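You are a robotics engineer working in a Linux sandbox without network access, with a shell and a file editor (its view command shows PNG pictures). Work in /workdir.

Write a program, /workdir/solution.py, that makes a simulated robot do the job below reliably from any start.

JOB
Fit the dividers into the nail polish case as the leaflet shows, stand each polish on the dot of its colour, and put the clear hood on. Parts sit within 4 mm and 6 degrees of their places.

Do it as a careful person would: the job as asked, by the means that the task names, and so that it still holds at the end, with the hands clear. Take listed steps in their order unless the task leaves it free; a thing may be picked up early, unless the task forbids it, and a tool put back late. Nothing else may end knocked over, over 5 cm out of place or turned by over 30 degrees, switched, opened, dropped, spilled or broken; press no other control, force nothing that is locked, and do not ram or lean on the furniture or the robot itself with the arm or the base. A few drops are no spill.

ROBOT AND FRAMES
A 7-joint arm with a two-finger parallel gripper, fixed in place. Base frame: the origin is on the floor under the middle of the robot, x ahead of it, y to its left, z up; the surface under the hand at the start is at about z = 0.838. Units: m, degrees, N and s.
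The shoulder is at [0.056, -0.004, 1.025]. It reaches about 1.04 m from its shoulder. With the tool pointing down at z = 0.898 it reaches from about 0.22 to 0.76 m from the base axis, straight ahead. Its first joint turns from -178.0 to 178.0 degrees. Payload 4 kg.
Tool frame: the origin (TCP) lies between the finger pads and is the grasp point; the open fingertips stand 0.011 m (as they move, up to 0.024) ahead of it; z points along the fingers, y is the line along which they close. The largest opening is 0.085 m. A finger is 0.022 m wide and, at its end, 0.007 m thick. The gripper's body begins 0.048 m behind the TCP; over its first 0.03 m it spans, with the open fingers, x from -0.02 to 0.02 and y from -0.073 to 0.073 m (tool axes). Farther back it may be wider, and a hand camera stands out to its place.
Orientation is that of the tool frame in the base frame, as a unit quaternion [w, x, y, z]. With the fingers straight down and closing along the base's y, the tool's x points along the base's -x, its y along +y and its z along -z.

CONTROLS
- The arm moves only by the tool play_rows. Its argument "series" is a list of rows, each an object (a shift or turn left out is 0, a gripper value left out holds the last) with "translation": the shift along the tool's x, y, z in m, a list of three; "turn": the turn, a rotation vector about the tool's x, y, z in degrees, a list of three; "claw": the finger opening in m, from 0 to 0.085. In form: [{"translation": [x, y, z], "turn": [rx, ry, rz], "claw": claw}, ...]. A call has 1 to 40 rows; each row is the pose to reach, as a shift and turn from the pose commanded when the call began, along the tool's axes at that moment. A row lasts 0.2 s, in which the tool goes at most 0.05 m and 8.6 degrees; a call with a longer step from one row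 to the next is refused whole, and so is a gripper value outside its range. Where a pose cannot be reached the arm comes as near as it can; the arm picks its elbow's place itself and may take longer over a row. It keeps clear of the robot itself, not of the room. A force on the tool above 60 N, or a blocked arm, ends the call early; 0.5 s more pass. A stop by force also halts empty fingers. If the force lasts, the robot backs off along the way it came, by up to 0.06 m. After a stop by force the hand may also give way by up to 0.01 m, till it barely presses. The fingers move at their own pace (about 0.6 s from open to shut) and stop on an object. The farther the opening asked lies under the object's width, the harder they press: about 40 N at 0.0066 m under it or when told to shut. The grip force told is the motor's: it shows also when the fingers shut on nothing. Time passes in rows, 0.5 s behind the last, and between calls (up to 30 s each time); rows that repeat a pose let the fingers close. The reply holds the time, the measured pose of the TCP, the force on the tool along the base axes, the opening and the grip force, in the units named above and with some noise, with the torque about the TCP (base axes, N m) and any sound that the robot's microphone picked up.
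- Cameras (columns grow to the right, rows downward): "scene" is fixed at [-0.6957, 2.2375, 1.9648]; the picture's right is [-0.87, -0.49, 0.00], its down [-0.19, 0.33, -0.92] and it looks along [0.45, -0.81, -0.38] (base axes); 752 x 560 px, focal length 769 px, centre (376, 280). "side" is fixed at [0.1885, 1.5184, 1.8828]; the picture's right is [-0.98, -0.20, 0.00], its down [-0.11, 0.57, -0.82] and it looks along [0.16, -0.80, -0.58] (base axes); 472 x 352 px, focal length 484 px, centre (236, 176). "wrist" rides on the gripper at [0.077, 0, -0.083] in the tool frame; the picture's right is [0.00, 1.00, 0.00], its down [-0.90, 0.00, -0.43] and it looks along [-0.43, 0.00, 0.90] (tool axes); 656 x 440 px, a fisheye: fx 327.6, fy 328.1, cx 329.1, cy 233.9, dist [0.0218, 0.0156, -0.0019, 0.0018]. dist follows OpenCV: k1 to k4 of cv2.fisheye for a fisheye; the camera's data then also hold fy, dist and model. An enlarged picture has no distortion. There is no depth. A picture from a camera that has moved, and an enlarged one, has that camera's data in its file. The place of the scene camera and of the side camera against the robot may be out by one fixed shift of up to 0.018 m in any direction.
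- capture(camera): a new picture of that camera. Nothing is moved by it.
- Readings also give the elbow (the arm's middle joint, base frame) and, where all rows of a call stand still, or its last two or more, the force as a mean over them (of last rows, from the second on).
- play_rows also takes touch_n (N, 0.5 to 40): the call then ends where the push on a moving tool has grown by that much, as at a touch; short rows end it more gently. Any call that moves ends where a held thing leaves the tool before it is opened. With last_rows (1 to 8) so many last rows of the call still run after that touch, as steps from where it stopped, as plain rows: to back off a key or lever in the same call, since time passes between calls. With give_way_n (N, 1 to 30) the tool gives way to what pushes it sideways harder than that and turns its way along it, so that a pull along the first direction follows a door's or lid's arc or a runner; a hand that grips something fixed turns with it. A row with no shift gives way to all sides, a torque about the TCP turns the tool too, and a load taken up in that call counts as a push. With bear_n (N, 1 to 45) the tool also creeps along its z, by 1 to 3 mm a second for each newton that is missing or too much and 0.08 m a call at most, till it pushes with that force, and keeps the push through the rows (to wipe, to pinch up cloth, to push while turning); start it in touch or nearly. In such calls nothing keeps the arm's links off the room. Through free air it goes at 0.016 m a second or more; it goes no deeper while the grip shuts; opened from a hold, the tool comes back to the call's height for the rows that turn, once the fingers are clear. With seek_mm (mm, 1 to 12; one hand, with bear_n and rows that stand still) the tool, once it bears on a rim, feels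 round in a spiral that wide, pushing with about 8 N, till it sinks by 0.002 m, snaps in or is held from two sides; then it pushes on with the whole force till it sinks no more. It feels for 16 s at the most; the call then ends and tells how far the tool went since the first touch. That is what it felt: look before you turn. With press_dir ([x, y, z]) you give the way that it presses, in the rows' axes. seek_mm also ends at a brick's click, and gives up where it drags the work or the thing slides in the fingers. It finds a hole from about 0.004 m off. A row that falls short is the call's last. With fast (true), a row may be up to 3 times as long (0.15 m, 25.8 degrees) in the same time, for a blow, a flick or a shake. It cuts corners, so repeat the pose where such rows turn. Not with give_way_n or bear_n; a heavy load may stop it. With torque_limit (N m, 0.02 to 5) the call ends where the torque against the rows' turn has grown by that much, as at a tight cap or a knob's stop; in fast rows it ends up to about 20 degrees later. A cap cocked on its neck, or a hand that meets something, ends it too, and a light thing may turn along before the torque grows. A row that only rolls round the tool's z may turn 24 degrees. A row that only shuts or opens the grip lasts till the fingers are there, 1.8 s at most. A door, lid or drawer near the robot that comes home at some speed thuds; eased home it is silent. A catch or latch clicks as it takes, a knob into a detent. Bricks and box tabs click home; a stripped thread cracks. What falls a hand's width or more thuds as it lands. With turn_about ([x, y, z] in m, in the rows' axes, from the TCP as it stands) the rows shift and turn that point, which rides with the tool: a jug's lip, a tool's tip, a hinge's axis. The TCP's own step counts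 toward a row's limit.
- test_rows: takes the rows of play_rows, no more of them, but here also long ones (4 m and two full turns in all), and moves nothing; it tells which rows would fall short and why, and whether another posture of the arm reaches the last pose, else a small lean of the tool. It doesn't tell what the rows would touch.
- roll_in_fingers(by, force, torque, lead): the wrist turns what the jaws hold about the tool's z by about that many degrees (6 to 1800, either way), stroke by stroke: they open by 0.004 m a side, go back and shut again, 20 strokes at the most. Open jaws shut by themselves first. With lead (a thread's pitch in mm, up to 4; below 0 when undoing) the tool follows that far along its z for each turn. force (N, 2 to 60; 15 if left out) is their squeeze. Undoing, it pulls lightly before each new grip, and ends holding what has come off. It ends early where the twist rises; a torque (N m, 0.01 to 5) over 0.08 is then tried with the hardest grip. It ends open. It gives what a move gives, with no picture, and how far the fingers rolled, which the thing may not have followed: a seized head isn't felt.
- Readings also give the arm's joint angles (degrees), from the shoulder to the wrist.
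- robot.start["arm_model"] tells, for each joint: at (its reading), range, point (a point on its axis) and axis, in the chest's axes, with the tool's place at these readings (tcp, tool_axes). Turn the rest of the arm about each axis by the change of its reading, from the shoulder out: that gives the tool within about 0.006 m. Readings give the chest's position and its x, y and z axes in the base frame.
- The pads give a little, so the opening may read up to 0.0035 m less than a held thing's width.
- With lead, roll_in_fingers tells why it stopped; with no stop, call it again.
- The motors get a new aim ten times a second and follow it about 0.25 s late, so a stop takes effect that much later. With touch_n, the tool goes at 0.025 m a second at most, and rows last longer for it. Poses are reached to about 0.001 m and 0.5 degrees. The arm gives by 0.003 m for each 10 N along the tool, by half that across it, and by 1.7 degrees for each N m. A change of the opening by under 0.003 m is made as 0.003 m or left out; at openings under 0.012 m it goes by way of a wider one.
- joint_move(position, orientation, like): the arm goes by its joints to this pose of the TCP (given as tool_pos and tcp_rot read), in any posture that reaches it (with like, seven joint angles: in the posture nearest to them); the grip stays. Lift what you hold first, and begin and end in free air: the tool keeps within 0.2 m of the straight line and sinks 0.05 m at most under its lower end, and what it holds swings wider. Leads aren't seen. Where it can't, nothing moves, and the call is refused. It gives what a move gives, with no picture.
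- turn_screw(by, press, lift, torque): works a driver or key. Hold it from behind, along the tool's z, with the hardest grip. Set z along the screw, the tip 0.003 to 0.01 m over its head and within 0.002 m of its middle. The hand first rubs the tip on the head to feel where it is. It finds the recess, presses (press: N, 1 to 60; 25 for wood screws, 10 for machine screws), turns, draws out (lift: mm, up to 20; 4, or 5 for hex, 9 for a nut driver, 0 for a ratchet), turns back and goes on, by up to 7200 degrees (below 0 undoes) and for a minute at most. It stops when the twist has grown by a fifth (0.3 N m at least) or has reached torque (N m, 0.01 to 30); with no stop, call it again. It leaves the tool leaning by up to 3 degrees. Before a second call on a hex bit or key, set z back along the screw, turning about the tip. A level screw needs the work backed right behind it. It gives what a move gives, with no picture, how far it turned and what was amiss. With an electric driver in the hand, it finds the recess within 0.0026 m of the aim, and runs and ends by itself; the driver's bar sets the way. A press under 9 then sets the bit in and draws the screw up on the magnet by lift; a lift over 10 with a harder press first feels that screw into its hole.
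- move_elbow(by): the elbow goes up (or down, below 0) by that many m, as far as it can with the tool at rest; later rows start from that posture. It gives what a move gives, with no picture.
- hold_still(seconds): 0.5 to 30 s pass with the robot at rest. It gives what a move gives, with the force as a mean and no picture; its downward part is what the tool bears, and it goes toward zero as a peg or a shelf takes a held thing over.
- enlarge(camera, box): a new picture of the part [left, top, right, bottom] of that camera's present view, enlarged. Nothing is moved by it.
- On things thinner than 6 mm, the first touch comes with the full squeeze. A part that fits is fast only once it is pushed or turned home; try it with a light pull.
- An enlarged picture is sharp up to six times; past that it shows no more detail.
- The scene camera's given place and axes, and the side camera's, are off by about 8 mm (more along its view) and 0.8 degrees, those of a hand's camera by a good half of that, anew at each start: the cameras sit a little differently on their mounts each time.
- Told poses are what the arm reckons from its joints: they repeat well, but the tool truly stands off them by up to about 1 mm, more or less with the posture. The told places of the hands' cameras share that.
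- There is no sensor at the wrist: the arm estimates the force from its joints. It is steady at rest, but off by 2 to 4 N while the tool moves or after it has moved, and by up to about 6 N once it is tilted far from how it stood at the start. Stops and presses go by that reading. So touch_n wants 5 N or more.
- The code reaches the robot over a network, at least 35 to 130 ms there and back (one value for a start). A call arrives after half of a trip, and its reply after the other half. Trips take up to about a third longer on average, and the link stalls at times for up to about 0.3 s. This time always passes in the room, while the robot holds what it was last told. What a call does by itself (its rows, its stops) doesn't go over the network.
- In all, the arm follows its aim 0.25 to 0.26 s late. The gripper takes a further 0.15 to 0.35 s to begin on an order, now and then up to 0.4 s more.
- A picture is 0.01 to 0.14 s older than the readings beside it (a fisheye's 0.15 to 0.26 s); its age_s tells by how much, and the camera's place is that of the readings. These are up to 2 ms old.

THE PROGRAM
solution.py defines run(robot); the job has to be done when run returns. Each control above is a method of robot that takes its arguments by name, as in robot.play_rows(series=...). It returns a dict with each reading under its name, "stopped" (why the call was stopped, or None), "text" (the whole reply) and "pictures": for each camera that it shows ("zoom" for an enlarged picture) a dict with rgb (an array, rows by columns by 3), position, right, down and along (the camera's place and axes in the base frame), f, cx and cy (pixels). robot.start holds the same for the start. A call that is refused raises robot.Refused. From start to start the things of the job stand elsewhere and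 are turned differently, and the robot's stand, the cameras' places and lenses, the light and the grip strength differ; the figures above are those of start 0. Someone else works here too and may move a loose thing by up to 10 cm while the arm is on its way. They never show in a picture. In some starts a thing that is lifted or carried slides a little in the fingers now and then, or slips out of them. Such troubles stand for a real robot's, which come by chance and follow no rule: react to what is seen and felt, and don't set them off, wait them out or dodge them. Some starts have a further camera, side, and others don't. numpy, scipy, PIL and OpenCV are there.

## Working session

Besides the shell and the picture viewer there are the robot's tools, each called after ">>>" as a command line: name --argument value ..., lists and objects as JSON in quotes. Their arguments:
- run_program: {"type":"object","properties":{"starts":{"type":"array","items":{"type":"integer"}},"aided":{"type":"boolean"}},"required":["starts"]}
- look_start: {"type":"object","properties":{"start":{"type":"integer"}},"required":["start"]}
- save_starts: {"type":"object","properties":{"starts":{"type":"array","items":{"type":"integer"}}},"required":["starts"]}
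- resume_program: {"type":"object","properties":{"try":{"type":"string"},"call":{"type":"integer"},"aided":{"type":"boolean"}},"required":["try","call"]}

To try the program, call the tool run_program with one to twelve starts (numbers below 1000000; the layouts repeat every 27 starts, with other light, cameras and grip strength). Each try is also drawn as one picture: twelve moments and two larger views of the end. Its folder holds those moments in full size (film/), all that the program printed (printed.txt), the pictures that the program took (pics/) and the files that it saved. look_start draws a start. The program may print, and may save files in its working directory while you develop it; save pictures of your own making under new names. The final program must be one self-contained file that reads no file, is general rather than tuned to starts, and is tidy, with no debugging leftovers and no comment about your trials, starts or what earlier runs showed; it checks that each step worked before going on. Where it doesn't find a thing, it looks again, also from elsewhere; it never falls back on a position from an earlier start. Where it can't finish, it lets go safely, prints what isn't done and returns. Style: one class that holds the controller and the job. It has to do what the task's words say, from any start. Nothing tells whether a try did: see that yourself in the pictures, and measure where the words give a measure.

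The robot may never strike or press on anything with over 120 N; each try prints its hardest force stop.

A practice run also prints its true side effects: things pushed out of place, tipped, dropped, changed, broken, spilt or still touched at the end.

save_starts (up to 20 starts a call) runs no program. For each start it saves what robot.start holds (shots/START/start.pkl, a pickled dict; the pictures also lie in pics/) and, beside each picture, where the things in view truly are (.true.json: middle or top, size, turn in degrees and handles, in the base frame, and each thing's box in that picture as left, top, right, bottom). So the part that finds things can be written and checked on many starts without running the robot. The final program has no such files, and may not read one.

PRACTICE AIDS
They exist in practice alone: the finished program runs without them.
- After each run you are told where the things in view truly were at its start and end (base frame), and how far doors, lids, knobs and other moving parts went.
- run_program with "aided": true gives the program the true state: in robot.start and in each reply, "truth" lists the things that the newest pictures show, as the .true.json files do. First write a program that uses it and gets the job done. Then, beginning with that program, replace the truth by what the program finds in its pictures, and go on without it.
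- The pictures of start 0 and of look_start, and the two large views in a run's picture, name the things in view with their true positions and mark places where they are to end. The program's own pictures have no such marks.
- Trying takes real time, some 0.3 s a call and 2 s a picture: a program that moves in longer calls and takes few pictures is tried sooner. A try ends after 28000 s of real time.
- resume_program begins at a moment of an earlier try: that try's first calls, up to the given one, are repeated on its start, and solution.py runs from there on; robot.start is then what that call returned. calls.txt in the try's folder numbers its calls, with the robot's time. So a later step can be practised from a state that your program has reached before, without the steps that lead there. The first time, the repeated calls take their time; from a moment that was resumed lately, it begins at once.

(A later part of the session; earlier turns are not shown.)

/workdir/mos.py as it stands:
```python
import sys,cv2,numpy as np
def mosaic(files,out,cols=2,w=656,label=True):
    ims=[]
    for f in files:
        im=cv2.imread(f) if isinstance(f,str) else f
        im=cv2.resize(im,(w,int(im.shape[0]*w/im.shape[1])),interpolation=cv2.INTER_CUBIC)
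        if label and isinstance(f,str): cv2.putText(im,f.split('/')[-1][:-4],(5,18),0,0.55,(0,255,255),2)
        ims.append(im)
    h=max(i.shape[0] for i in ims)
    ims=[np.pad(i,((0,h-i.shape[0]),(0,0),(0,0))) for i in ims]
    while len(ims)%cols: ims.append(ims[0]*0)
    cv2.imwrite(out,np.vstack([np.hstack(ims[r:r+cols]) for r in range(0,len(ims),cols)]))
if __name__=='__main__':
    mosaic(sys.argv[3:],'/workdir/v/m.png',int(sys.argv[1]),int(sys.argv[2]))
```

```bash
cd /workdir && cat src/e_plan.py
```

```text
# ------------------------------------------------------------------ planning

SPARE = 0.014
TIGHT = 0.2


def seat_of(name):
    """Where a part belongs, in the case's axes."""
    kind, side = kind_of(name), 1 if name.endswith('1') else -1
    if kind in DOTS:
        return flat_pose(*PITCH * DOTS[kind], 0.0, 0.0)
    if kind == 'grey':
        return flat_pose(0.0, side * SLOT['brown'], 0.0, 0.0)
    return flat_pose(side * SLOT['grey'], 0.0, 0.0, np.pi / 2) if kind == 'brown' else np.eye(4)


def rise_of(name):
    """How high over a place a part is brought before it is lowered."""
    return 0.075 if kind_of(name) in LENGTH else 0.09


def turns_of(name, frame):
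    """The turns about its own z that leave a part the same."""
    count = 2 if name not in DOTS else 24 if tilt_of(frame) < 10 else 72
    return np.array([flat_pose(0, 0, 0, 2 * np.pi * k / count) for k in range(count)])


def grasp_at(point, width, inset, axes, cost, dip=0.0):
    """A way to hold a part, with the fingertips by inset beyond a point of it; they go on by dip till they touch down."""
    return Record(tool=pose(point - (reach_of_tips(width) - inset) * axes[:, 2], axes), width=width, cost=cost, dip=dip)


def grasps_of(name, frame):
    """Ways to hold a part, with the tool's pose in the part's axes."""
    def leaning(lean, yaw=0):
        return hand_axes(np.radians(yaw), np.radians(lean))

    if name == 'hood':
        return [grasp_at((KNOB_TOP - 0.009) * UP, 2 * KNOB, 0.010 - abs(lean) / 7000, leaning(lean, yaw), 0.0)
                for yaw in range(0, 180, 15) for lean in range(-40, 41, 10)]
    if has_fallen(name, frame):
        by_faces = [grasp_at(np.array([x, 0, WALL]), PLATE, inset, leaning(lean), 40 * abs(x) - 60 * inset, 0.0015)
                    for x in (-0.04, 0.0, 0.04) for lean in range(-30, 31, 10) for inset in (0.018, 0.013, 0.008)]
        return by_faces + [grasp_at(MIDDLE + [x, 0, 0], WALL, 0.0, spin([np.pi / 2, 0, 0]) @ leaning(0, yaw), 30 * abs(x), 0.002)
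                           for x in np.linspace(-1, 1, 15) * (LENGTH[kind_of(name)] / 2 - 0.003) for yaw in (0, 180)]
    if name not in DOTS:
        return [grasp_at((WALL - 0.008) * UP, PLATE, inset, leaning(lean), -60 * inset)
                for lean in range(-30, 31, 5) for inset in (0.014, 0.009)]
    widest = 45 if tilt_of(frame) < 10 else 130
    grasps = [grasp_at(height * UP, width, inset, leaning(lean), cost - 60 * inset) for lean in range(-widest, widest + 1, 5)
              for height, width, cost in ((0.058, 0.016, 0.0), (0.016, 0.0296, 0.3)) for inset in (0.010, 0.007, 0.004)]
    if tilt_of(frame) > 45:
        grasps += [grasp_at(0.007 * UP, 0.0296, 0.005, leaning(side * lean), 0.6) for side in (-1, 1) for lean in range(115, 181, 5)]
        grasps += [grasp_at(TALL / 2 * UP, TALL, inset, spin([side * np.pi / 2, 0, 0]), 2.0 - 60 * inset)
                   for side in (-1, 1) for inset in (0.007, 0.004)]
    return grasps


def ease_of(room, things, name, frame, tools, rises, width):
    """How easily the open hand comes down its rise to each pose on a part: 1 is with comfort, 0 means touching."""
    balls = hand_balls(width + SPARE) + [0, 0, reach_of_tips(width) - reach_of_tips(width + SPARE), 0]
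    others = {other: place for other, place in things.items() if other != name}
    ease = np.minimum(slack(tools) / 6, 3.0)
    for part in (0.0, 1.0, 0.5, 0.25, 0.75, 0.12):
        alive = ease > TIGHT
        if alive.any():
            raised = tools[alive]
            raised[:, :3, 3] += part * rises[alive]
            ease[alive] = np.min([ease[alive], slack(raised) / 6, room_at(room, others, raised, balls) / 0.01,
                                  3.0 * (room_at(None, {name: frame}, raised, balls) > (0.003 if width == TALL else 0.007))], 0)
    return ease


def best_turns(room, things, name, frame, grasps, slanting=False):
    """For each grasp of a part at this pose: the best merit, its ease, and the turn of the part that gives it.
    The hand comes straight down or, slanting, along its fingers."""
    turns, found = turns_of(name, frame), []
    for grasp in grasps:
        tools = frame @ turns @ grasp.tool
        rises = -0.12 * tools[:, :3, 2] if slanting else np.tile(rise_of(name) * UP, (len(tools), 1))
        ease = ease_of(room, things, name, frame, tools, rises, grasp.width)
        awkward = (np.degrees(np.arccos(np.clip(-tools[:, 2, 2], -1, 1))) / 35) ** 1.5 + (joints_for(tools)[6] / 130) ** 2
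        merit = 10 * np.minimum(ease, 1) + np.minimum(ease, 2) - awkward - 2 * slanting
        k = np.argmax(merit)
        found.append(Record(grasp=grasp, merit=merit[k], ease=ease[k], turn=turns[k], rise=rises[k]))
    return [option for option in found if option.ease > TIGHT]


def plan_move(room, things, name, goals, slanting=False):
    """The best way to take a part to one of the goals, given as (pose, cost), or None."""
    grasps = grasps_of(name, things[name])
    picks = {id(pick.grasp): pick for pick in best_turns(room, things, name, things[name], grasps, slanting)}
    plans = []
    for goal, cost in goals:
        for put in best_turns(room, things, name, goal, [pick.grasp for pick in picks.values()]):
            pick = picks[id(put.grasp)]
            plans.append(Record(name=name, grasp=put.grasp, pick=pick.turn, rise=pick.rise, put=put.turn, goal=goal,
                                ease=min(pick.ease, put.ease), merit=pick.merit + put.merit - cost - put.grasp.cost))
    return best_of(plans)


def ease_in(plan):
    return plan.ease if plan else 0.0


def best_of(plans):
    return max(filter(None, plans), key=lambda plan: plan.merit, default=None)


def resting_places(room, things, name):
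    """Goals on the bare counter: upright, or for a lying bottle also lying another way."""
    frame, others = things[name], {other: place for other, place in things.items() if other != name}
    upright = flat_pose(*frame[:2, 3], COUNTER, azimuth(frame[:3, 0]))
    goals = [(shifted(upright, shift), 1.5 + 3 * np.linalg.norm(shift)) for shift in free_spots(room, others, upright, name, 4)]
    if tilt_of(frame) > 45:
        for turn in (-np.pi / 2, np.pi / 2):
            lying = lying_polish(frame[:3, 3], azimuth(frame[:3, 3] - SHOULDER) + turn)
            goals += [(shifted(lying, shift), 8.0) for shift in free_spots(room, others, lying, name, 1)]
    return goals


def ledges_of(hood):
    """Poses in which a divider lies flat on the hood, its top edge standing out so far that its faces can be pinched."""
    outs = [heading(k * np.pi / 2) for k in range(4)]
    return [hood @ pose(out * (abs(out) @ HOOD + 0.014 - WALL) + (HOOD[2] + PLATE / 2) * UP,
                        np.column_stack([np.cross(UP, out), UP, out])) for out in outs]


def plan_rescue(room, things, name, seat):
    """The next move for a fallen divider: by its faces to its seat, else by its edges onto the hood,
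    which may first have to go to a place with room beside it."""
    def onward(there):
        return plan_move(room, there, name, [(seat, 0.0)], slanting=True)

    plan = onward(things)
    if ease_in(plan) > 0.45 or 'hood' not in things:
        return plan
    on_hood = things[name][2, 3] > COUNTER + HOOD[2]
    for hood, _ in [(things['hood'], 0.0)] + ([] if on_hood else resting_places(room, things, 'hood')):
        there = {**things, 'hood': hood}
        nexts = [(ledge, onward({**there, name: ledge})) for ledge in ledges_of(hood)]
        laying = plan_move(room, there, name, [(ledge, -then.merit) for ledge, then in nexts if ease_in(then) > 0.6], slanting=True)
        if laying and hood is not things['hood']:
            laying = plan_move(room, things, 'hood', [(hood, 0.0)])
        if ease_in(laying) > max(ease_in(plan), 0.3):
            return laying
    return plan


def plan_shove(room, things, name):
    """The best way to slide a fallen divider lengthwise into the open with the shut fingers, or None."""
    frame, others = things[name], {other: place for other, place in things.items() if other != name}
    half, balls, plans = LENGTH[kind_of(name)] / 2, thing_balls(name), []
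    for sign, length in product((-1, 1), (0.03, 0.06, 0.09, 0.12)):
        way = sign * heading(azimuth(frame[:3, 0]))
        slid = np.array([shifted(frame, part * length * way + 0.008 * UP) for part in np.linspace(0, 1, 40)])
        gaps, ending = room_at(room, others, slid, balls), carry(np.linalg.inv(room.row), slid[-1, :3, 3])
        if gaps.min() < min(gaps[0], 0.0) - 0.003 or ending[1] < -0.2:
            continue
        over = carry(slid[-1], MIDDLE) + reach_of_tips(WALL) * UP
        hands = np.array([pose(over, hand_axes(azimuth(way) + yaw)) for yaw in (0, np.pi)])
        gain = 100 * np.clip(room_at(room, others, hands, hand_balls(WALL + SPARE)).max(), -0.02, 0.02) + 4 * length
        for height, aside, yaw in product((0.005, 0.011, 0.017, 0.029), (-0.007, 0.0, 0.007), np.arange(4) * np.pi / 2):
            end = carry(frame, np.array([-sign * half, 0.0, height])) + aside * np.cross(UP, way)
            start = pose(end - 0.02 * way + reach_of_tips(0.0) * UP, hand_axes(azimuth(way) + yaw))
            tools = np.array([shifted(start, part * shift) for shift in (0.09 * UP, (length + 0.01) * way) for part in np.linspace(0, 1, 12)])
            ease = min(slack(tools).min() / 6, room_at(room, others, tools, hand_balls(0.0)).min() / 0.01, 1.0)
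            plans.append(Record(start=start, shift=(length + 0.01) * way, ease=ease,
                                merit=ease + gain - 20 * (abs(height - WALL / 2) + abs(aside))))
    return best_of([plan for plan in plans if plan.ease > TIGHT])


def plan_way(room, things, name, seat):
    """The best plan that brings a part to its seat, if one is given, or else to a better place on the counter."""
    if has_fallen(name, things[name]):
        return plan_rescue(room, things, name, seat)
    goals = [] if seat is None else [(seat, 0.0)]
    plan = plan_move(room, things, name, goals) if goals else None
    if not goals or name in DOTS and ease_in(plan) < 1:
        goals += resting_places(room, things, name)
        plan = plan_move(room, things, name, goals)
    if name in DOTS and ease_in(plan) < 0.8:
        plan = best_of([plan, plan_move(room, things, name, goals, slanting=True)])
    return plan


def plan_route(room, things, start, end, balls):
    """The lowest way from start to end on which the balls keep clear of everything, and its ease."""
    def drawn_in(tool, z, radius):
        offset = level(tool[:3, 3] - SHOULDER, 0.0)
        return pose(level(SHOULDER + unit(offset) * min(np.linalg.norm(offset), radius), z), tool[:3, :3])

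    def upright(tool):
        turn = np.arccos(np.clip(-tool[2, 2], -1, 1)) * unit(np.cross(tool[:3, 2], -UP))
        return pose(tool[:3, 3], spin(turn) @ tool[:3, :3])

    ends = np.array([start, end])
    room_at_ends, leeway = room_at(room, things, ends, balls) - 0.002, min(slack(ends).min() - 3, 3)
    routes = []
    for lift, radius, levelled in product((0.0, 0.03, 0.06, 0.11, 0.18), (1.0, 0.58, 0.48), (False, True)):
        heights = np.maximum(ends[:, 2, 3], min(ends[:, 2, 3].min() + lift, 1.18))
        first, last = (drawn_in(tool, z, radius) for tool, z in zip(ends, heights))
        stops = [first, upright(first), upright(last), last] if levelled else [first, last]
        path = straight(start, first) + [tool for a, b in zip(stops, stops[1:]) for tool in [a] + swung(a, b)]
        path += [last] + straight(last, end)
        dense = np.array([tool for a, b in zip([start] + path, path) for tool in straight(a, b, 0.012, 3.0)])
        wanted = np.minimum(0.035, np.min(room_at_ends + 0.25 * np.linalg.norm(dense[:, None, :3, 3] - ends[:, :3, 3], axis=-1), 1))
        ease = 1 + min(np.min((room_at(room, things, dense, balls) - wanted) / np.maximum(wanted, 0.01)),
                       (slack(dense).min() - leeway) / 8)
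        routes.append((min(ease, 1) - 0.01 * len(routes), path))
        if ease >= 0.95:
            break
    return max(routes, key=lambda route: route[0])
```

```bash
cd /workdir && sed -n 1,340p src/f_robot.py
```

```text
# ------------------------------------------------------------------ the controller and the job

STEPS = ['grey 1', 'grey 2', 'brown 1', 'brown 2', *DOTS, 'hood']
EYE_HEIGHT = 1.27
# Where the camera goes for a survey: along the row, and away from the robot.
SURVEY = [[(x, -0.13) for x in np.linspace(-0.42, 0.42, 7)], [(x, 0.07) for x in np.linspace(0.42, -0.42, 7)]]
# Views of the case that tell the camera's error: the hand's yaw and lean, the distance, the place in the picture.
CHECKS = [(0, 20, 0.44, 15, -28), (0, 20, 0.44, 15, 28), (-90, 0, 0.25, 12, 18), (-90, 10, 0.28, 18, -8),
          (0, 15, 0.28, 18, -22), (0, 15, 0.26, 14, 22), (90, 10, 0.28, 18, 8), (90, 0, 0.25, 12, -18)]
# Shifts in mm along a part's axes, and turns in degrees, that are tried when a part doesn't go in.
FEELERS = [(0, 0, 0), (-1.2, 0, 0), (1.2, 0, 0), (0, 1.4, 0), (0, -1.4, 0), (0, 0, 1.2), (0, 0, -1.2), (-2.4, 0, 0), (2.4, 0, 0)]


class Fitter:
    """Drives the robot through the job. A step that fails raises RuntimeError."""

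    def __init__(self, robot):
        self.robot = robot
        self.lens = robot.start['pictures']['wrist']
        self.mount, self.balance = np.zeros(6), np.full(3, 1 / 170)
        self.things, self.seated, self.lost_at, self.held = {}, {}, {}, None
        self.row = self.room = self.way_out = None
        self.take(robot.start)
        self.aimed = self.tool

    # -------------------------------------------------------------- moving

    def take(self, reply):
        w, x, y, z = reply['tcp_rot']
        self.tool = pose(reply['tool_pos'], Rotation.from_quat([x, y, z, w]).as_matrix())
        self.opening, self.joints = reply['grip_width'], np.array(reply['joint angles'])
        self.last = reply  #D
        return reply.get('stopped')

    def play(self, poses, claw=None, **options):
        """Go through the poses; gives why the arm stopped early, if it did."""
        while poses:
            rows = []
            for target in poses[:40]:
                change = np.linalg.inv(self.aimed) @ target
                turn = np.degrees(turn_of(change[:3, :3]))
                rows.append({'translation': change[:3, 3].tolist(), 'turn': turn.tolist()})
                if claw is not None:
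                    rows[-1]['claw'] = float(np.clip(claw, 0.0, OPEN))
                if np.linalg.norm(turn) > 150:
                    break
            stop = self.take(self.robot.play_rows(series=rows, **options))
            if self.held and self.opening < self.held.width - 0.0035:
                name, self.held, self.aimed = self.held.name, None, self.tool
                self.lost_at[name] = self.tool[:3, 3]
                note('LOST', name, self.tool, stop)  #D
                raise RuntimeError(f'the {name} part slipped out of the fingers')
            miss = change_between(target, self.tool)
            near = np.linalg.norm(miss[:3]) < 0.006 and np.linalg.norm(miss[3:]) < np.radians(3)
            self.aimed = nudged(target, 0.25 * miss) if near and not stop else self.tool
            note('   play', len(rows), (target[:3, 3] * 1e3).round(1), 'err', ((self.tool[:3, 3] - target[:3, 3]) * 1e3).round(1), np.degrees(np.linalg.norm(miss[3:])).round(1), 'F', self.last['contact_force'], 'w', self.opening, self.last['grip_force'], 'q', self.joints.round().astype(int), stop or '', self.last.get('sound', ''))  #D
            if stop or not near:
                return stop or 'the arm fell short'
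            poses = poses[len(rows):]
        return None

    def move(self, poses, claw=None, **options):
        stop = self.play(poses + poses[-1:], claw, **options)
        if stop:
            raise RuntimeError(stop)

    def glide(self, target, step=0.02, claw=None, **options):
        self.move(straight(self.aimed, target, step), claw, **options)

    def set_fingers(self, opening):
        self.play([self.aimed] * 3, opening)

    def try_travel(self, target, claw=None):
        """Go to a pose through free space; tells whether there was a way."""
        if np.linalg.norm(change_between(self.aimed, target) * [1, 1, 1, 0.15, 0.15, 0.15]) < 0.015:
            self.glide(target, 0.01, claw)
            return True
        balls = hand_balls(np.clip(claw or 0.0, self.opening, OPEN))
        if self.held:
            carried = thing_balls(self.held.name)
            balls = np.vstack([balls, np.column_stack([carry(self.held.frame, carried[:, :3]), carried[:, 3]])])
        ease, path = plan_route(self.room, self.things, self.aimed, target, balls)
        note('  route', ease, len(path))  #D
        if ease > 0.1:
            self.move(path, claw)
        return ease > 0.1

    def travel(self, target, claw=None):
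        if not self.try_travel(target, claw):
            raise RuntimeError('there is no clear way')

    def straighten(self):
        """In free air, bring the elbow back over the wrist, where the plans expect it."""
        if abs(self.joints[2]) > 35:
            x, y, z, w = Rotation.from_matrix(self.tool[:3, :3]).as_quat()
            try:
                self.take(self.robot.joint_move(position=self.tool[:3, 3].tolist(), orientation=[w, x, y, z],
                                                like=joints_for(self.tool).tolist()))
            except self.robot.Refused:
                self.take(self.robot.move_elbow(by=0.3))
                note('   refused')  #D
            note('   straighten', self.joints.round())  #D
            self.aimed = self.tool

    def rise_over(self, place):
        """Bring the camera to a place high over the counter, if the arm reaches it."""
        tools = [tool for tool in (eye_pose(level(place, EYE_HEIGHT), 0, lean) for lean in range(20, 55, 5)) if slack(tool) > 8]
        if not tools:
            return False
        try:
            arrived = self.try_travel(tools[0], None if self.held else OPEN)
        except RuntimeError as trouble:
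            note('rise_over', trouble)  #D
            if 'body' not in str(trouble) and 'fell short' not in str(trouble):
                raise
            arrived = False
        if self.tool[2, 3] > 1.1:
            self.straighten()
        return arrived

    # -------------------------------------------------------------- seeing

    def look(self):
        return read_view(self.robot.capture(camera='wrist')['pictures']['wrist'], self.mount, self.balance, self.opening)

    def zoom(self, points):
        eye, lens = nudged(self.tool @ pose(CAMERA, CAMERA_AXES), self.mount), self.lens
        pixels = project(Record(place=eye[:3, 3], axes=eye[:3, :3], fx=lens['f'], fy=lens['fy'], cx=lens['cx'],
                                cy=lens['cy'], dist=np.array(lens['dist'])), points)
        size = np.array(lens['rgb'].shape[1::-1])
        low = np.clip(pixels.min(0) - 6, 0, size - 60)
        high = np.clip(pixels.max(0) + 6, low + 60, size)
        reply = self.robot.enlarge(camera='wrist', box=[int(v) for v in (*low, *high)])
        return read_view(reply['pictures']['zoom'], self.mount, self.balance, self.opening)

    def look_for_case(self, place, reach):
        """Look down from a place, set the colours by the pale counter, and give the case's score and pose, and the picture."""
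        if not self.rise_over(place):
            return 0.0, None, None
        picture = self.robot.capture(camera='wrist')['pictures']['wrist']
        self.balance = 1 / np.median(picture['rgb'][picture['rgb'].min(-1) > 90], 0)
        view = read_view(picture, self.mount, self.balance, self.opening)
        return *find_case([view], place + 0.1 * unit(place - SHOULDER), reach)[0], picture

    def find_work(self):
        """Find the case, and learn from it how the camera sits on the hand."""
        angles = np.linspace(0, -azimuth(self.tool[:3, 3]), 20)
        self.move([flat_pose(0, 0, 0, angle) @ self.aimed for angle in angles], OPEN)
        self.glide(pose(level(self.tool[:3, 3], EYE_HEIGHT - 0.09), self.tool[:3, :3]), 0.04)
        self.glide(nudged(self.aimed, [0, 0, 0, 0, 0, np.radians(self.joints[6])]))
        for angle in np.radians([0, 45, -45, 90, -90]):
            score, case, _ = self.look_for_case(SHOULDER + 0.42 * heading(angle), 0.35)
            note('case', np.degrees(angle), score, case)  #D
            if score > 0.5:
                break
        else:
            raise RuntimeError('the case is not in sight')
        score, case, overview = self.look_for_case(case[:3, 3] - 0.1 * unit(level(case[:3, 3] - SHOULDER, 0)), 0.15)
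        if score < 0.5:
            raise RuntimeError('the case is not where it was seen')
        views = []
        for yaw, lean, distance, up, side in CHECKS:
            axes = hand_axes(azimuth(case[:3, 3] - SHOULDER) + np.radians(yaw), np.radians(lean))
            ray = axes @ Rotation.from_euler('yx', [up, side], degrees=True).apply(CAMERA_AXES[:, 2])
            tool = pose(case[:3, 3] - distance * ray - axes @ CAMERA, axes)
            if slack(tool) > 3:
                self.move(swung(self.aimed, tool))
                views.append(self.zoom(carry(case, bounds('case'))))
        self.glide(shifted(self.aimed, 0.14 * UP), 0.04)
        found = calibrate(views, case, self.mount)
        if found is None:
            raise RuntimeError('the views of the case disagree')
        self.mount, self.things['case'] = found
        if self.balance.min() < 1 / 235:
            self.balance = balance_by_floor(views, found[1])
        self.row = find_row([read_view(overview, self.mount, self.balance, OPEN)], found[1])
        note('mount', (self.mount[:3] * 1e3).round(2), np.degrees(self.mount[3:]).round(2), found[1], 'row', self.row)  #D

    def inspect(self, spot, reach):
        """Enlarged views of a spot from several sides."""
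        x, y, _ = carry(np.linalg.inv(self.row), spot)
        eyes = np.clip([[x - 0.11, y - 0.1, 0], [x + 0.11, y - 0.1, 0], [x, y + 0.03, 0]], [-0.5, -0.14, 0], [0.5, 0.07, 0])
        box = level(spot, FLOOR) + corners((-reach, reach), (-reach, reach), (0, 0.05))
        return [self.zoom(box) for eye in carry(self.row, eyes) if self.rise_over(eye)]

    def on_counter(self, frame):
        x, y, _ = carry(np.linalg.inv(self.row), frame[:3, 3])
        return abs(x) < 0.62 and -0.36 < y < 0.3

    def find_bottle(self, views, colour, least=0.22):
        found = [item for item in find_polish(views, colour, self.row[:3, 3], 0.6, self.things) if self.on_counter(item[1])]
        for score, frame in found[:6]:
            note('candidate', colour, score, frame)  #D
            if score > 0.05 and (score < 0.3 or colour == 'white'):
                spot = carry(frame, 0.03 * UP)
                close = self.inspect(spot, 0.06)
                score, frame = polish_at(close, colour, carry(frame, MIDDLE), COUNTER + 0.004) if close else (0.0, None)
                note('  inspected', score, frame)  #D
            if score > least:
                self.things[colour] = settled(colour, frame)
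                return

    def find_near(self, name, spot):
        """Look closely for a part that may lie any way round near a spot; tells whether it is there."""
        close = self.inspect(spot, 0.1)
        score, frame = find_fallen(close, kind_of(name), spot, 0.09, self.things) if close else (0.0, None)
        note('near', name, spot.round(3), score, frame)  #D
        if score < 0.26:
            return False
        self.things[name] = settled(kind_of(name), frame)
        self.count_if_seated(name)
        return True

    def count_if_seated(self, name):
        frame, seat = self.things[name], self.things['case'] @ seat_of(name)
        if np.linalg.norm((seat - frame)[:3, 3]) < 0.0035 and tilt_of(frame) < 2.5:
            self.things[name], self.seated[name] = seat, seat_of(name)

    def seek(self, name, spot):
        """Find a part anew that has left its known place for somewhere near the spot."""
        del self.things[name]
        if name == 'hood' or not self.find_near(name, spot):
            raise RuntimeError(f'the {name} part is not where it should be')

    def find_stray(self, views, name):
        """Look for a part that is not where such parts rest: wherever the views hint at it,
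        where it left the fingers, in the case and in the rack."""
        found = [find_fallen(nearest_views(views, centre, 5), kind_of(name), centre, 0.2, self.things, 10)
                 for centre in carry(self.row, corners((-0.3, 0.0, 0.3), (-0.06,), (0.0,))) if nearest_views(views, centre, 5)]
        note('stray', name, [(round(float(score), 2), frame[:3, 3].round(3)) for score, frame in found])  #D
        score, frame = ranked(found)[0]
        spots = [carry(frame, MIDDLE) if score > 0.08 else None, self.lost_at.get(name),
                 self.things['case'][:3, 3], carry(self.row, np.array([0.17, 0.0, 0.0]))]
        any(self.find_near(name, spot) for spot in spots if spot is not None)

    def find_spare_dividers(self, views, kind):
        """Find the dividers of a kind that stand ready. One that doesn't is left the earlier turn."""
        def in_rack(frame):
            return self.room is None or any(np.linalg.norm((frame - slot)[:2, 3]) < 0.005 for slot in self.room.fixed.values())

        missing = [name for name in (f'{kind} 2', f'{kind} 1') if name not in self.things]
        if missing:
            centre = carry(self.row, np.array([0.22, 0.0, 0.0]))
            found = [(score, frame) for score, frame in find_dividers(views, kind, centre, 0.25, 8)
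                     if all(distance_to(name, place, frame[:3, 3] + 0.02 * UP) > 0.01 for name, place in self.things.items())]
            note(kind, [round(float(score), 2) for score, _ in found])  #D
            frames = [frame for score, frame in found if score > (0.3 if in_rack(frame) else 0.6)][:len(missing)]
            self.things.update(zip(missing, sorted(frames, key=lambda frame: -np.linalg.norm((frame - self.row)[:3, 3]))))

    def still_stands(self, views, name):
        """Whether a spare divider is seen upright where it was."""
        frame = self.things[name]
        if kind_of(name) not in LENGTH or has_fallen(name, frame):
            return False
        seen, support = fit(nearest_views(views, frame[:3, 3], 3), frame, cues_of(kind_of(name)), [4, 3, 0.5, 2, 0.1, 2])
        return support > 0.55 and np.linalg.norm(change_between(frame, seen)[:3]) < 0.003

    def search_hood(self, views):
        """Find the hood. Unless the views show it plainly where it was left, look closely: it may lean on something."""
        self.seated.pop('hood', None)
        known = self.things.pop('hood', None)
        for score, frame in find_hood(views, self.row[:3, 3], 0.55)[:3]:
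            note('hood', score, frame)  #D
            undisturbed = self.room is None or known is not None and np.linalg.norm((known - frame)[:3, 3]) < 0.005
            if score < 0.26 or not undisturbed:
                close = self.inspect(frame[:3, 3], 0.12)
                score, frame = find_leaning_hood(close, frame) if close else (0.0, None)
                note('  leaning hood', score, frame)  #D
                if score < 0.42:
                    continue
            self.things['hood'] = frame
            return
        raise RuntimeError('the hood is not in sight')

    def case_is_covered(self):
        points = carry(self.things['hood'], thing_balls('hood')[:, :3])
        return np.all(abs(carry(np.linalg.inv(self.things['case']), points)[:, :2]) < RIM - PLATE, 1).any()

    def survey(self):
        """Look over the counter: where each part is, and which space is free."""
        views = []
        for eyes in SURVEY:
            views += [self.look() for x, y in eyes if self.rise_over(carry(self.row, np.array([x, y, 0.0])))]
            if self.room is None:
                self.row = find_row(views, self.things['case'])
        mark_ground(views, self.row)
        self.search_hood(views)
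        if self.case_is_covered():
            with suppress(RuntimeError):
                self.search_case()
        elif self.room is not None:
            self.search_case()
            self.review()
        self.things = {name: frame for name, frame in self.things.items()
                       if name in ('case', 'hood', *self.seated) or self.still_stands(views, name)}
        for kind in LENGTH:
            self.find_spare_dividers(views, kind)
        for colour in DOTS:
            if colour not in self.things:
                self.find_bottle(views, colour)
        for name in [name for name in STEPS[:-1] if name not in self.things][:4]:
            self.find_stray(views, name)
        if 'white' not in self.things:
            self.find_bottle(views, 'white', 0.14)
        if self.room is None:
            self.room = new_room(self.row)
            self.room.fixed = {f'rack {name}': self.things[name] for name in STEPS[:4] if name in self.things}
        self.room.fixed = {name: frame for name, frame in self.room.fixed.items() if kind_of(name) == 'rack'}
        carve(self.room, views, self.things)
        dump('room.pk', (self.room, self.things, self.row, self.mount, self.balance, Rec.n))  #D

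    def measure(self, views, name):
        """The pose of a resting part, if the views show it about where it should be."""
        kind, frame = kind_of(name), self.things[name]
        fitted, support = fit(views, frame, cues_of(kind), doubt_about(name, frame))
        colour = likeness(views, fitted, name) if name in DOTS else 1.0
        note('again', name, support, colour, change_text(frame, fitted), fitted)  #D
        pale = name == 'white' and distance_to('case', self.things['case'], carry(frame, MIDDLE)) < 0.025
        least = 0.55 if kind in LENGTH and not has_fallen(name, frame) else 0.32
        return fitted if support > least and colour > (0.05 if pale else 0.22) else None

    def find_again(self, name):
        """Measure a resting part from where the hand is now."""
        fitted = self.measure([self.zoom(carry(self.things[name], bounds(name, 0.012)))], name)
        if fitted is None:
            raise RuntimeError(f'the {name} part is not where it should be')
        self.things[name] = fitted
        return fitted

    def set_case(self, frame):
        self.things['case'] = frame
        self.things.update({name: frame @ seat for name, seat in self.seated.items()})

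    def uncovered(self, view):
        return hidden(view, {self.held.name: self.tool @ self.held.frame}) if self.held and self.held.name != 'hood' else view

    def hand_is_upright(self):
        return tilt_of(self.tool) > 145
```

```bash
cd /workdir && sed -n 341,700p src/f_robot.py
```

```text
    def find_case_again(self, least=0.35, frame=None):
        """The case as it is seen from where the hand is now, if it is about where it was, or at the given pose."""
        frame = self.things['case'] if frame is None else frame
        view = hidden(self.uncovered(self.zoom(carry(frame, bounds('case')))),
                      {name: frame @ seat for name, seat in self.seated.items() if name != 'hood'})
        fitted, support = fit([view], frame, cues_of('case'), [1.5, 1.5, 0.01, 0.01, 0.01, 1])
        note('case again', support, change_text(frame, fitted), fitted)  #D
        if support < least or np.linalg.norm(fitted[:3, 3] - frame[:3, 3]) > 0.0035:
            return None
        if self.hand_is_upright():
            self.set_case(fitted)
        return fitted

    def search_case(self):
        """Find the case anew from high above, and from both sides, as a held part hides what lies straight ahead."""
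        place, views = self.things['case'][:3, 3], []
        for side in (0.12, -0.12, 0.0, 0.2, -0.2):
            if self.rise_over(place - 0.1 * self.row[:3, 1] + side * self.row[:3, 0]):
                views.append(self.uncovered(self.look()))
                score, frame = find_case(views, place, 0.16, self.seated)[0] if len(views) > 1 else (0.0, None)
                note('search case', score, frame)  #D
                if score > 0.25 and self.find_case_again(0.33, frame) is not None:
                    return
        raise RuntimeError('the case is not in sight')

    def review(self):
        """Look at the parts in the case from two sides, and strike those that are not in their places off the list."""
        views, place = [], self.things['case'][:3, 3]
        for side in (-0.07, 0.07):
            tool = eye_pose(level(place - 0.04 * self.row[:3, 1] + side * self.row[:3, 0], 1.17), 0, 20)
            self.travel(tool, OPEN)
            views.append(self.zoom(carry(self.things['case'], bounds('hood', 0.005))))
        if self.find_case_again(0.5) is None:
            self.search_case()
        for name in [name for name in self.seated if name in DOTS]:
            frame = self.measure([hidden(view, self.in_front(view, name)) for view in views], name)
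            self.check_seat(name, self.things['case'], frame)

    def in_front(self, view, name):
        """The case's other bottles that stand nearer to the camera."""
        distances = {other: np.linalg.norm(self.things[other][:3, 3] - view.place) for other in self.seated if other in DOTS}
        return {other: self.things[other] for other, distance in distances.items() if distance < distances[name]}

    def find_in_hand(self):
        held = self.held
        frame = self.tool @ held.frame
        fitted, score = find_held(self.zoom(carry(frame, bounds(held.name, 0.012))), held.name, frame, held.width)
        note('in hand', held.name, score, change_text(self.tool, fitted @ np.linalg.inv(frame) @ self.tool), fitted)  #D
        if score < 0.25:
            raise RuntimeError(f'the {held.name} part is not in the fingers as it should be')
        held.frame = np.linalg.inv(self.tool) @ fitted

    # -------------------------------------------------------------- handling

    def note_bump(self):
        """Remember that the fingertips met something here."""
        for side in (-1, 1):
            tip = [0, side * (self.opening / 2 + 0.004), reach_of_tips(self.opening), 0, 0, 0]
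            self.room.fixed[f'bump {len(self.room.fixed)}'] = nudged(self.tool, tip)
        note('BUMP', self.tool)  #D

    def shove(self, name):
        """Slide a fallen divider to where the fingers can get at it."""
        plan = plan_shove(self.room, self.things, name)
        if plan is None:
            raise RuntimeError(f'the fingers cannot get at the {name} part')
        note('SHOVE', name, plan.start, plan.shift.round(3), plan.ease)  #D
        self.travel(shifted(plan.start, 0.09 * UP), 0.0)
        self.glide(shifted(plan.start, 0.05 * UP), 0.01)
        if self.play(straight(self.aimed, shifted(plan.start, -0.001 * UP), 0.005), touch_n=7):
            self.note_bump()
        elif self.play(straight(self.aimed, shifted(self.aimed, plan.shift), 0.005), touch_n=10):
            self.note_bump()
        spot = carry(self.things[name], MIDDLE) + level(self.tool[:3, 3] - plan.start[:3, 3], 0.0)
        self.glide(shifted(self.aimed, -0.004 * unit(plan.shift)))
        self.glide(shifted(self.aimed, 0.09 * UP), 0.01)
        self.seek(name, spot)

    def pick(self, plan):
        """Take a part and lift it; tells whether the plan still held when the part was seen from close by."""
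        name, width, hold, rise = plan.name, plan.grasp.width, plan.pick @ plan.grasp.tool, plan.rise
        self.travel(shifted(self.things[name] @ hold, rise), width + 0.04)
        view = self.zoom(carry(self.things[name], bounds(name, 0.012)))
        frame = self.measure([view], name)
        if frame is None:
            self.seek(name, carry(self.things[name], MIDDLE))
            return False
        if width == PLATE and not has_fallen(name, frame):
            frame, _ = fit([view], frame, edge_on_cues(kind_of(name)), [2.5, 0.3, 0.05, 0.2, 0.05, 0.2])
        self.things[name], target = frame, frame @ hold
        if ease_of(self.room, self.things, name, frame, target[None], rise[None], width)[0] < min(0.45, plan.ease - 0.1):
            return False
        self.way_out = shifted(target, rise)
        self.glide(shifted(target, 0.8 * rise), 0.01, width + SPARE)
        if self.play(straight(self.aimed, nudged(target, [0, 0, plan.grasp.dip, 0, 0, 0]), 0.005), touch_n=8):
            if change_between(self.tool, target)[2] > 0.0015:
                self.note_bump()
                self.glide(self.way_out, 0.01)
                self.way_out = None
                return False
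        self.set_fingers(width - 0.008)
        if not max(width - 0.005, 0.002) < self.opening < width + 0.003:
            self.set_fingers(width + SPARE)
            raise RuntimeError(f'the fingers missed the {name} part')
        slip = change_between(self.tool, target) * [1, 0, 1, 0, 1, 0]
        self.held = Record(name=name, width=width, origin=frame, frame=nudged(np.eye(4), slip) @ np.linalg.inv(plan.grasp.tool))
        del self.things[name]
        self.glide(shifted(self.aimed, 0.015 * unit(rise) + 0.005 * UP), 0.005)
        self.glide(self.way_out, 0.015)
        self.way_out = None
        return True

    def holding_over(self, goal, height):
        return shifted(goal, height * UP) @ np.linalg.inv(self.held.frame)

    def best_turn(self, goal):
        """The goal, turned so that the hand has the most room there with the part as it is held; or None."""
        grasp = Record(tool=np.linalg.inv(self.held.frame), width=self.held.width)
        options = best_turns(self.room, self.things, self.held.name, shifted(goal, 0.002 * UP), [grasp])
        return options[0].turn if options else None

    def lower(self, goal):
        """Lower the held part toward the goal till it touches; gives how high over it it stopped."""
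        self.play(straight(self.aimed, self.holding_over(goal, -0.007), 0.002), touch_n=7)
        height = (self.tool @ self.held.frame)[2, 3] - goal[2, 3]
        note('lowered', height)  #D
        return height

    def let_go(self, frame):
        name, width = self.held.name, self.held.width
        self.things[name], self.held = frame, None
        self.set_fingers(width + SPARE)
        self.glide(shifted(self.aimed, 0.03 * UP), 0.01)
        self.glide(shifted(self.aimed, (rise_of(name) - 0.03) * UP), 0.02, width + (SPARE if name in DOTS else 0.04))

    def put_aside(self, goals):
        """Set the held part down on the counter, at the first of the goals where the hand has room."""
        name = self.held.name
        for goal in goals:
            turn = self.best_turn(goal)
            if turn is None or not self.try_travel(self.holding_over(goal @ turn, rise_of(name))):
                continue
            self.find_in_hand()
            self.glide(self.holding_over(goal @ turn, 0.8 * rise_of(name)), 0.01)
            self.glide(self.holding_over(goal @ turn, 0.015), 0.005, touch_n=8)
            if self.lower(goal @ turn) < (0.016 if name in DOTS else 0.008):
                self.let_go(goal)
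                return self.find_again(name)
            self.glide(self.holding_over(goal @ turn, rise_of(name)), 0.01)
        raise RuntimeError(f'there is no place for the {name} part')

    def line_up(self, in_doubt):
        """Bring the held part over its seat, by fresh pictures of the case and of the part; gives the seat's pose.
        A hand that leans far sees little of the case, so that any doubt is then settled from above."""
        name, searched = self.held.name, False
        for _ in range(5):
            turn = self.best_turn(self.things['case'] @ seat_of(name))
            if turn is None:
                break
            self.travel(self.holding_over(self.things['case'] @ seat_of(name) @ turn, rise_of(name)))
            self.find_in_hand()
            if self.hand_is_upright():
                sure = self.find_case_again(0.35 if searched else 0.5) is not None
            else:
                sure = searched or not in_doubt and self.find_case_again(0.4) is not None
            if not sure:
                self.search_case()
                searched = True
                continue
            goal = self.things['case'] @ seat_of(name) @ turn
            miss = change_between(self.aimed, self.holding_over(goal, rise_of(name)))
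            if np.linalg.norm(miss[:3]) < 0.004 and np.linalg.norm(miss[3:]) < np.radians(3):
                return goal
        raise RuntimeError(f'the {name} part cannot be brought over its place')

    def put_in(self):
        name, blocked = self.held.name, 0
        for _ in FEELERS:
            x, y, turn = FEELERS[blocked]
            goal = nudged(self.line_up(blocked > 0), [x / 1000, y / 1000, 0, 0, 0, np.radians(turn)])
            self.glide(self.holding_over(goal, 0.93 * rise_of(name)), 0.01)
            self.play(straight(self.aimed, self.holding_over(goal, WALL + 0.006), 0.005), touch_n=8)
            height = self.lower(goal)
            if -0.0055 < height < 0.012:
                break
            blocked += height > 0
            self.glide(self.holding_over(goal, rise_of(name)), 0.01)
        else:
            raise RuntimeError(f'the {name} part does not go in')
        self.let_go(self.things['case'] @ seat_of(name))
        self.seated[name] = seat_of(name)
        case = self.find_case_again()
        if case is None:
            self.search_case()
            case = self.things['case']
        self.check_seat(name, case, self.find_again(name))

    def check_seat(self, name, case, frame):
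        """Strike a part off the list if it is not seen close enough to its place in the case."""
        miss = 1.0 if frame is None else np.linalg.norm(change_between(case @ seat_of(name), frame)[:3])
        note('SEAT', name, miss * 1e3)  #D
        if miss > 0.003:
            del self.seated[name]
            self.things[name] = self.things[name] if frame is None else frame

    def next_move(self, name):
        """The plan that seats a part, or that first moves it, or a part in its way, to a better place."""
        seat = self.things['case'] @ seat_of(name)
        plan = plan_way(self.room, self.things, name, seat)
        distances = {other: distance_to(other, frame, self.things[name][:3, 3] + 0.015 * UP) for other, frame in self.things.items()
                     if other not in (name, 'case', *self.seated) and not has_fallen(other, frame)}
        for other in sorted(distances, key=distances.get):
            if ease_in(plan) > (TIGHT if has_fallen(name, self.things[name]) else 0.7) or distances[other] > 0.1:
                break
            rest = {key: frame for key, frame in self.things.items() if key != other}
            if ease_in(plan_way(self.room, rest, name, seat)) > ease_in(plan) + 0.25:
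                aside = plan_way(self.room, self.things, other, None)
                plan = aside if ease_in(aside) > ease_in(plan) + 0.1 else plan
        if plan:
            plan.seats = plan.goal is seat
            note('PLAN', plan.name, 'seat' if plan.seats else plan.goal, plan_text(plan, self.things), plan.rise.round(3))  #D
        return plan

    def do_step(self, name):
        for _ in range(10):
            if name not in self.things:
                raise RuntimeError(f'the {name} part is not in sight')
            if name in self.seated:
                return
            plan = self.next_move(name)
            if plan is None and has_fallen(name, self.things[name]):
                self.shove(name)
            elif plan is None:
                raise RuntimeError(f'the hand has no room to take the {name} part')
            elif self.pick(plan):
                self.put_in() if plan.seats else self.put_aside([plan.goal])
        raise RuntimeError(f'the {name} part could not be fitted')

    def uncover_case(self):
        """Take off a hood that lies on the case without closing it, and look afresh."""
        for _ in range(4):
            plan = plan_way(self.room, self.things, 'hood', None)
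            if plan is None:
                break
            note('UNCOVER', plan.goal, plan_text(plan, self.things))  #D
            if self.pick(plan):
                self.put_aside([plan.goal])
                return self.survey()
        raise RuntimeError('the hand has no room to take the hood off')

    def back_off(self):
        """After trouble: draw the hand out, and set down what the fingers still hold."""
        above = shifted(self.aimed, np.clip(1.07 - self.aimed[2, 3], 0.0, 0.1) * UP)
        self.play(straight(self.aimed, above if self.way_out is None else self.way_out, 0.01))
        self.way_out = None
        if self.held:
            name = self.held.name
            goals = resting_places(self.room, {**self.things, name: self.held.origin}, name)
            self.put_aside([self.held.origin] + [goal for goal, _ in goals])

    def give_up(self):
        """Leave the hand empty and clear. A part that finds no place is set down on whatever is under it."""
        with suppress(Exception):
            self.back_off()
        if self.held:
            with suppress(Exception):
                self.play(straight(self.aimed, pose(level(self.aimed[:3, 3], COUNTER), self.aimed[:3, :3]), 0.004), touch_n=6)
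                self.let_go(self.tool @ self.held.frame)

    def assemble(self):
        if self.row is None:
            self.find_work()
        self.survey()
        if len(self.seated) == len(STEPS) - 1:
            self.count_if_seated('hood')
        if 'hood' in self.seated:
            return
        if self.case_is_covered():
            self.uncover_case()
        for name in STEPS[:-1]:
            self.do_step(name)
        self.review()
        for name in STEPS:
            self.do_step(name)

    def work(self):
        """Do the job; after trouble, look afresh and go on, as long as that leads anywhere."""
        setbacks = Counter()
        while setbacks[len(self.seated)] < 5:
            try:
                if setbacks:
                    self.back_off()
                self.assemble()
                print('The case is assembled.')
                return
            except Exception as trouble:
                print(f'Trouble: {trouble}')
                note('TROUBLE', trouble, '' if type(trouble) is RuntimeError else __import__('traceback').format_exc())  #D
                self.look()  #D
                setbacks[len(self.seated)] += 1
        self.give_up()
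        print('Not done:', ', '.join(name for name in STEPS if name not in self.seated) or 'the last check')


def run(robot):
    Fitter(robot).work()
```

```bash
cd /workdir && cat dev.py; cat t87.py; cat rec.py; cat ls.sh; ls runs | tail -30; ls runs/030_start182 runs/030_start189
```

```text
import pickle,glob,os,sys,time
import numpy as np, cv2
src=''.join(open(f).read() for f in sorted(glob.glob('/workdir/src/*.py')))
open('/workdir/sol.py','w').write(src)
sys.path.insert(0,'/workdir')
from sol import *
import sol
def oldview(f,mount=np.zeros(6),bal=np.ones(3)/170):
    d=pickle.load(open(f,'rb')); v=read_view(d['pic'],mount,bal,d['w']); v.truth=d['truth']; return v
def bgr(v): return np.clip((v.rgb*v.balance)[:,:,::-1]*170,0,255).astype(np.uint8).copy()
def draw(im,v,frame,outline,col=(0,255,255),k=1):
    _,px,t,n=edge_probe(v,frame,outline)
    for p,tt in zip(px,t): cv2.line(im,tuple((((p-tt*.7+.5)*k-.5)*16).astype(int)),tuple((((p+tt*.7+.5)*k-.5)*16).astype(int)),col,1,cv2.LINE_AA,4)
    return im
from mos import mosaic
def show(ims,cols=3,w=656): mosaic(ims,'/workdir/v/m.png',cols,w)
def g8(a,lo=0,hi=1): return cv2.cvtColor((np.clip((a-lo)/(hi-lo),0,1)*255).astype(np.uint8),cv2.COLOR_GRAY2BGR)
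def lv(f,mount=None):
    d=pickle.load(open(f,'rb')); v=read_view(d['pic'],d['mount'] if mount is None else mount,d['bal'],d['w']); v.truth=d['truth']; v.d=d; return v
def fmt(f): return '%s yaw %.2f tilt %s'%((f[:3,3]*1e3).round(2),np.degrees(azimuth(f[:3,0])),np.degrees(np.cross(UP,f[:3,2])[:2]).round(2))
def big(v,k=1.5): return cv2.resize(bgr(v),None,fx=k,fy=k,interpolation=cv2.INTER_CUBIC)
def tframe(t,z=None): return flat_pose(*t['centre'][:2],t['foot_top_z'][0] if z is None else z,np.radians(t['yaw']))
def tget(v,name): return [t for t in v.truth if t['name']==name]
def records(run):
    out=[]
    for p in sorted(glob.glob(f'/workdir/runs/{run}/rec*.pk')):
      with open(p,'rb') as f:
        while True:
            try: out.append(pickle.load(f))
            except EOFError: break
    return out
def pic_of(rep):
    p=dict(list(rep['pictures'].values())[0]); p['rgb']=cv2.imdecode(p['rgb'],1); return p
def views_of(run,mount=np.zeros(6),bal=np.ones(3)/170,lo=1,hi=9999):
    V={}; w=.085
    for n,(name,kw,rep) in enumerate(records(run)):
        w=rep.get('grip_width',w)
        if name in('capture','enlarge') and lo<=n<=hi: V[n]=read_view(pic_of(rep),mount,bal,w)
    return V
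from tr import truth
LAY=list(range(27))
def data(i):
    run=[r for r in ('013','012','011','010') if os.path.exists(f'/workdir/runs/{r}_start{i}/cal.pk') and (r,i)!=('013',6)][0]+f'_start{i}'
    m,bal,case,row,n=pickle.load(open(f'/workdir/runs/{run}/cal.pk','rb'))
    V=list(views_of(run,m,bal,lo=n).values())
    T={}
    for t in truth(i): T.setdefault(t['name'],[]).append(t)
    return Record(case=case,row=row,S=[v for v in V if v.dist is not None],Z=[v for v in V if v.dist is None],T=T,run=run,m=m,bal=bal)
def axis_err(f,t):
    c=f[:3,3]+.036*f[:3,2]; return '%s tilt %.0f/%d'%(((c-t['centre'])*1e3).round(1),tilt_of(f),t['tilt'])
def roomim(room,things,k=3):
    solid=room.gaps<0; h=np.where(solid.any(0),room.heights[len(room.heights)-1-np.argmax(solid[::-1],0)],COUNTER)
    im=cv2.applyColorMap((ramp(h,COUNTER,1.16)*255).astype(np.uint8),cv2.COLORMAP_TURBO)
    im[room.board&~solid.any(0)]=(80,140,180); im[room.counter&~room.board&~solid.any(0)]=(90,90,90)
    im=cv2.resize(im,None,fx=k,fy=k,interpolation=cv2.INTER_NEAREST)
    for n,f in things.items():
        p=grid_index(room.grid,carry(f,bounds(n)))*k+k/2
        cv2.polylines(im,[cv2.convexHull(p.astype(np.int32))],True,(255,255,255),1)
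    return im[::-1]
np.set_printoptions(suppress=True,linewidth=200)
def job(run):
    room,th,row,m,bal,n=pickle.load(open(f'/workdir/runs/{run}/room.pk','rb'))
    R=records(run); W=[]; w=.085
    for _,_,rep in R: w=rep.get('grip_width',w); W.append(w)
    return Record(room=room,th=th,row=row,m=m,bal=bal,n=n,R=R,view=lambda k:read_view(pic_of(R[k][2]),m,bal,W[k]))
def state(run,n): return Record(**pickle.load(open(f'/workdir/v/state_{run}_{n}.pk','rb')))
exec(open('/workdir/rec.py').read().split('class Rec')[0].replace('def fmt','def fmt2'))
from dev import *
J=job('021_start111'); case=J.th['case']
bal=balance_by_floor([J.view(k) for k in range(5,28) if J.R[k][0]=='enlarge'],case); print(1/bal)
view=lambda k:read_view(pic_of(J.R[k][2]),J.m,bal,.085)
t=time.time(); V=[view(k) for k in range(28,60) if J.R[k][0]=='capture']; print(time.time()-t)
print(fmt(find_row([view(10)],case))); row=find_row(V[:7],case); print(fmt(row)); mark_ground(V,row)
print('hood',[(round(s,2),fmt(f)) for s,f in find_hood(V,row[:3,3],.55)[:2]])
for kind in LENGTH: print(kind,[(round(s,2),(f[:3,3]*1e3).round().tolist()) for s,f in find_dividers(V,kind,carry(row,np.array([.22,0,0])),.25,8)[:4]])
for c in DOTS: print(c,[(round(s,2),(f[:3,3]*1e3).round().tolist()) for s,f in find_polish(V,c,row[:3,3],.6,{'case':case,'hood':J.th['hood']})[:3]])
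ims=[]
for v in (V[3],V[10],V[12]):
    im=bgr(v); ims.append(im)
for v in (V[3],V[10],V[12]):
    ims.append((np.dstack([layer(v,'grey'),layer(v,'ground'),layer(v,'wood')])*255).astype(np.uint8))
cv2.imwrite('v/m.png',np.vstack([np.hstack([cv2.resize(i,(620,416)) for i in ims[k:k+3]]) for k in (0,3)]))


# ---- development only
import pickle, time
_log = None
def fmt(f): return '%s yaw %.1f tilt %s'%((f[:3,3]*1e3).round(1),np.degrees(azimuth(f[:3,0])),np.degrees(np.cross(UP,f[:3,2])[:2]).round(1))
def note(*a):
    global _log
    if _log is None: _log=open('log.txt','w')
    print('[%d]'%Rec.n,*[fmt(x) if isinstance(x,np.ndarray) and x.shape==(4,4) else round(float(x),4) if isinstance(x,(float,np.floating)) else x for x in a],file=_log,flush=True)
def change_text(a,b):
    c=change_between(a,b); return 'd%s r%s'%((c[:3]*1e3).round(1),np.degrees(c[3:]).round(1))
def plan_text(p,th):
    t=th[p.name]@p.pick@p.grasp.tool; g=p.goal@p.put@p.grasp.tool
    ti=lambda t:np.degrees(np.arccos(min(1,-t[2,2])))
    return 'm%.1f e%.2f w%d lean %d>%d q7 %d>%d'%(p.merit,p.ease,p.grasp.width*1e3,round(ti(t)),round(ti(g)),joints_for(t)[6],joints_for(g)[6])
def dump(name,x): pickle.dump(x,open(name,'wb'))
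class Rec:
    n=0
    def __init__(s,robot):
        s.r=robot; s.start=robot.start; s.Refused=robot.Refused; s.f=open('rec.pk','wb'); s.part=0; s.save('start',{},robot.start)
    def save(s,name,kw,rep):
        rep=dict(rep)
        if rep.get('pictures'):
            rep['pictures']={k:{**p,'rgb':cv2.imencode('.png',p['rgb'])[1]} for k,p in rep['pictures'].items() if k in('wrist','zoom')}
        pickle.dump((name,kw,rep),s.f); s.f.flush()
        if s.f.tell()>30e6: s.part+=1; s.f=open('rec%02d.pk'%s.part,'wb')
    def __getattr__(s,name):
        def call(**kw):
            rep=getattr(s.r,name)(**kw); Rec.n+=1; s.save(name,kw,rep); return rep
        return call
def run(robot):  # dev
    np.set_printoptions(suppress=True,linewidth=200)
    Fitter(Rec(robot)).work()
#!/bin/bash
# ls.sh run startpattern n : short log
grep -vE '^\[[0-9]+\]    (play|straighten)|route|candidate|inspected|case again|search case' runs/$1/log.txt | awk "/$2/{f=1} f" | sed 's/ tilt \[[^]]*\]//g; s/ d\[[^]]*\] r\[[^]]*\]//; s/array//g; s/  */ /g' | cut -c1-${4:-120} | head -${3:-40}
025_start151
025_start155
025_start156
025_start157
026_start162
026_start163
026_start164
026_start165
026_start167
026_start168
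026_start169
026_start171
027_start172
027_start173
027_start174
027_start175
027_start177
027_start179
027_start180
027_start181
028_start177
029_start175
030_start182
030_start183
030_start184
030_start185
030_start186
030_start187
030_start188
030_start189
runs/030_start182:
calls.txt
film.png
log.txt
printed.txt
room.pk
solution.py

runs/030_start189:
calls.txt
film.png
log.txt
printed.txt
room.pk
solution.py
```

```bash
cd /workdir && ./ls.sh 030_start182 'PLAN grey 2' 30 170
```

```text
[577] PLAN grey 2 seat m24.4 e2.04 w4 lean 2>0 q7 18>-86 [0. 0. 0.075]
[579] again grey 2 0.902 1.0 [557.4 268.9 838.2] yaw 49.0
[586] in hand grey 2 0.5573 [429.3 365.9 928.7] yaw -41.5
[590] lowered 0.0151
[593] in hand grey 2 0.5812 [428.4 367.4 925.5] yaw -41.5
[597] lowered 0.0173
[600] in hand grey 2 0.6412 [428.9 366.4 925.8] yaw -41.5
[604] lowered 0.0159
[607] in hand grey 2 0.6577 [428. 367.4 925.3] yaw -41.8
[611] lowered 0.0188
[614] in hand grey 2 0.6744 [429.3 366.5 925. ] yaw -41.8
[618] lowered 0.0113
[623] again grey 2 0.7378 1.0 [432.3 370.4 850. ] yaw -41.9
[623] SEAT grey 2 4.9454
[623] PLAN grey 2 seat m23.9 e1.96 w4 lean 2>0 q7 -86>-86 [0. 0. 0.075]
[625] again grey 2 0.6762 1.0 [432.3 370.5 850. ] yaw -41.8
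[632] in hand grey 2 0.7012 [430.5 365.1 920.4] yaw -41.6
[635] in hand grey 2 0.6298 [430.3 368. 924.2] yaw -41.2
[639] lowered -0.0046
[644] again grey 2 0.7586 1.0 [430.9 368. 850. ] yaw -40.9
[644] SEAT grey 2 0.4037
[644] TROUBLE the hand has no room to take the brown 1 part 
[672] hood 0.4903 [718.9 129.6 836.1] yaw 139.1
[679] leaning hood 0.3525 [717.7 128.7 846.1] yaw 139.1
[679] hood 0.0998 [173.1 920.1 842.5] yaw 111.0
[679] leaning hood 0.0 None
[679] hood 0.0912 [150.9 952.9 840.8] yaw 24.6
[679] leaning hood 0.0 None
[679] TROUBLE the hood is not in sight 
[711] hood 0.4308 [718.1 129.2 837.3] yaw 138.6
```

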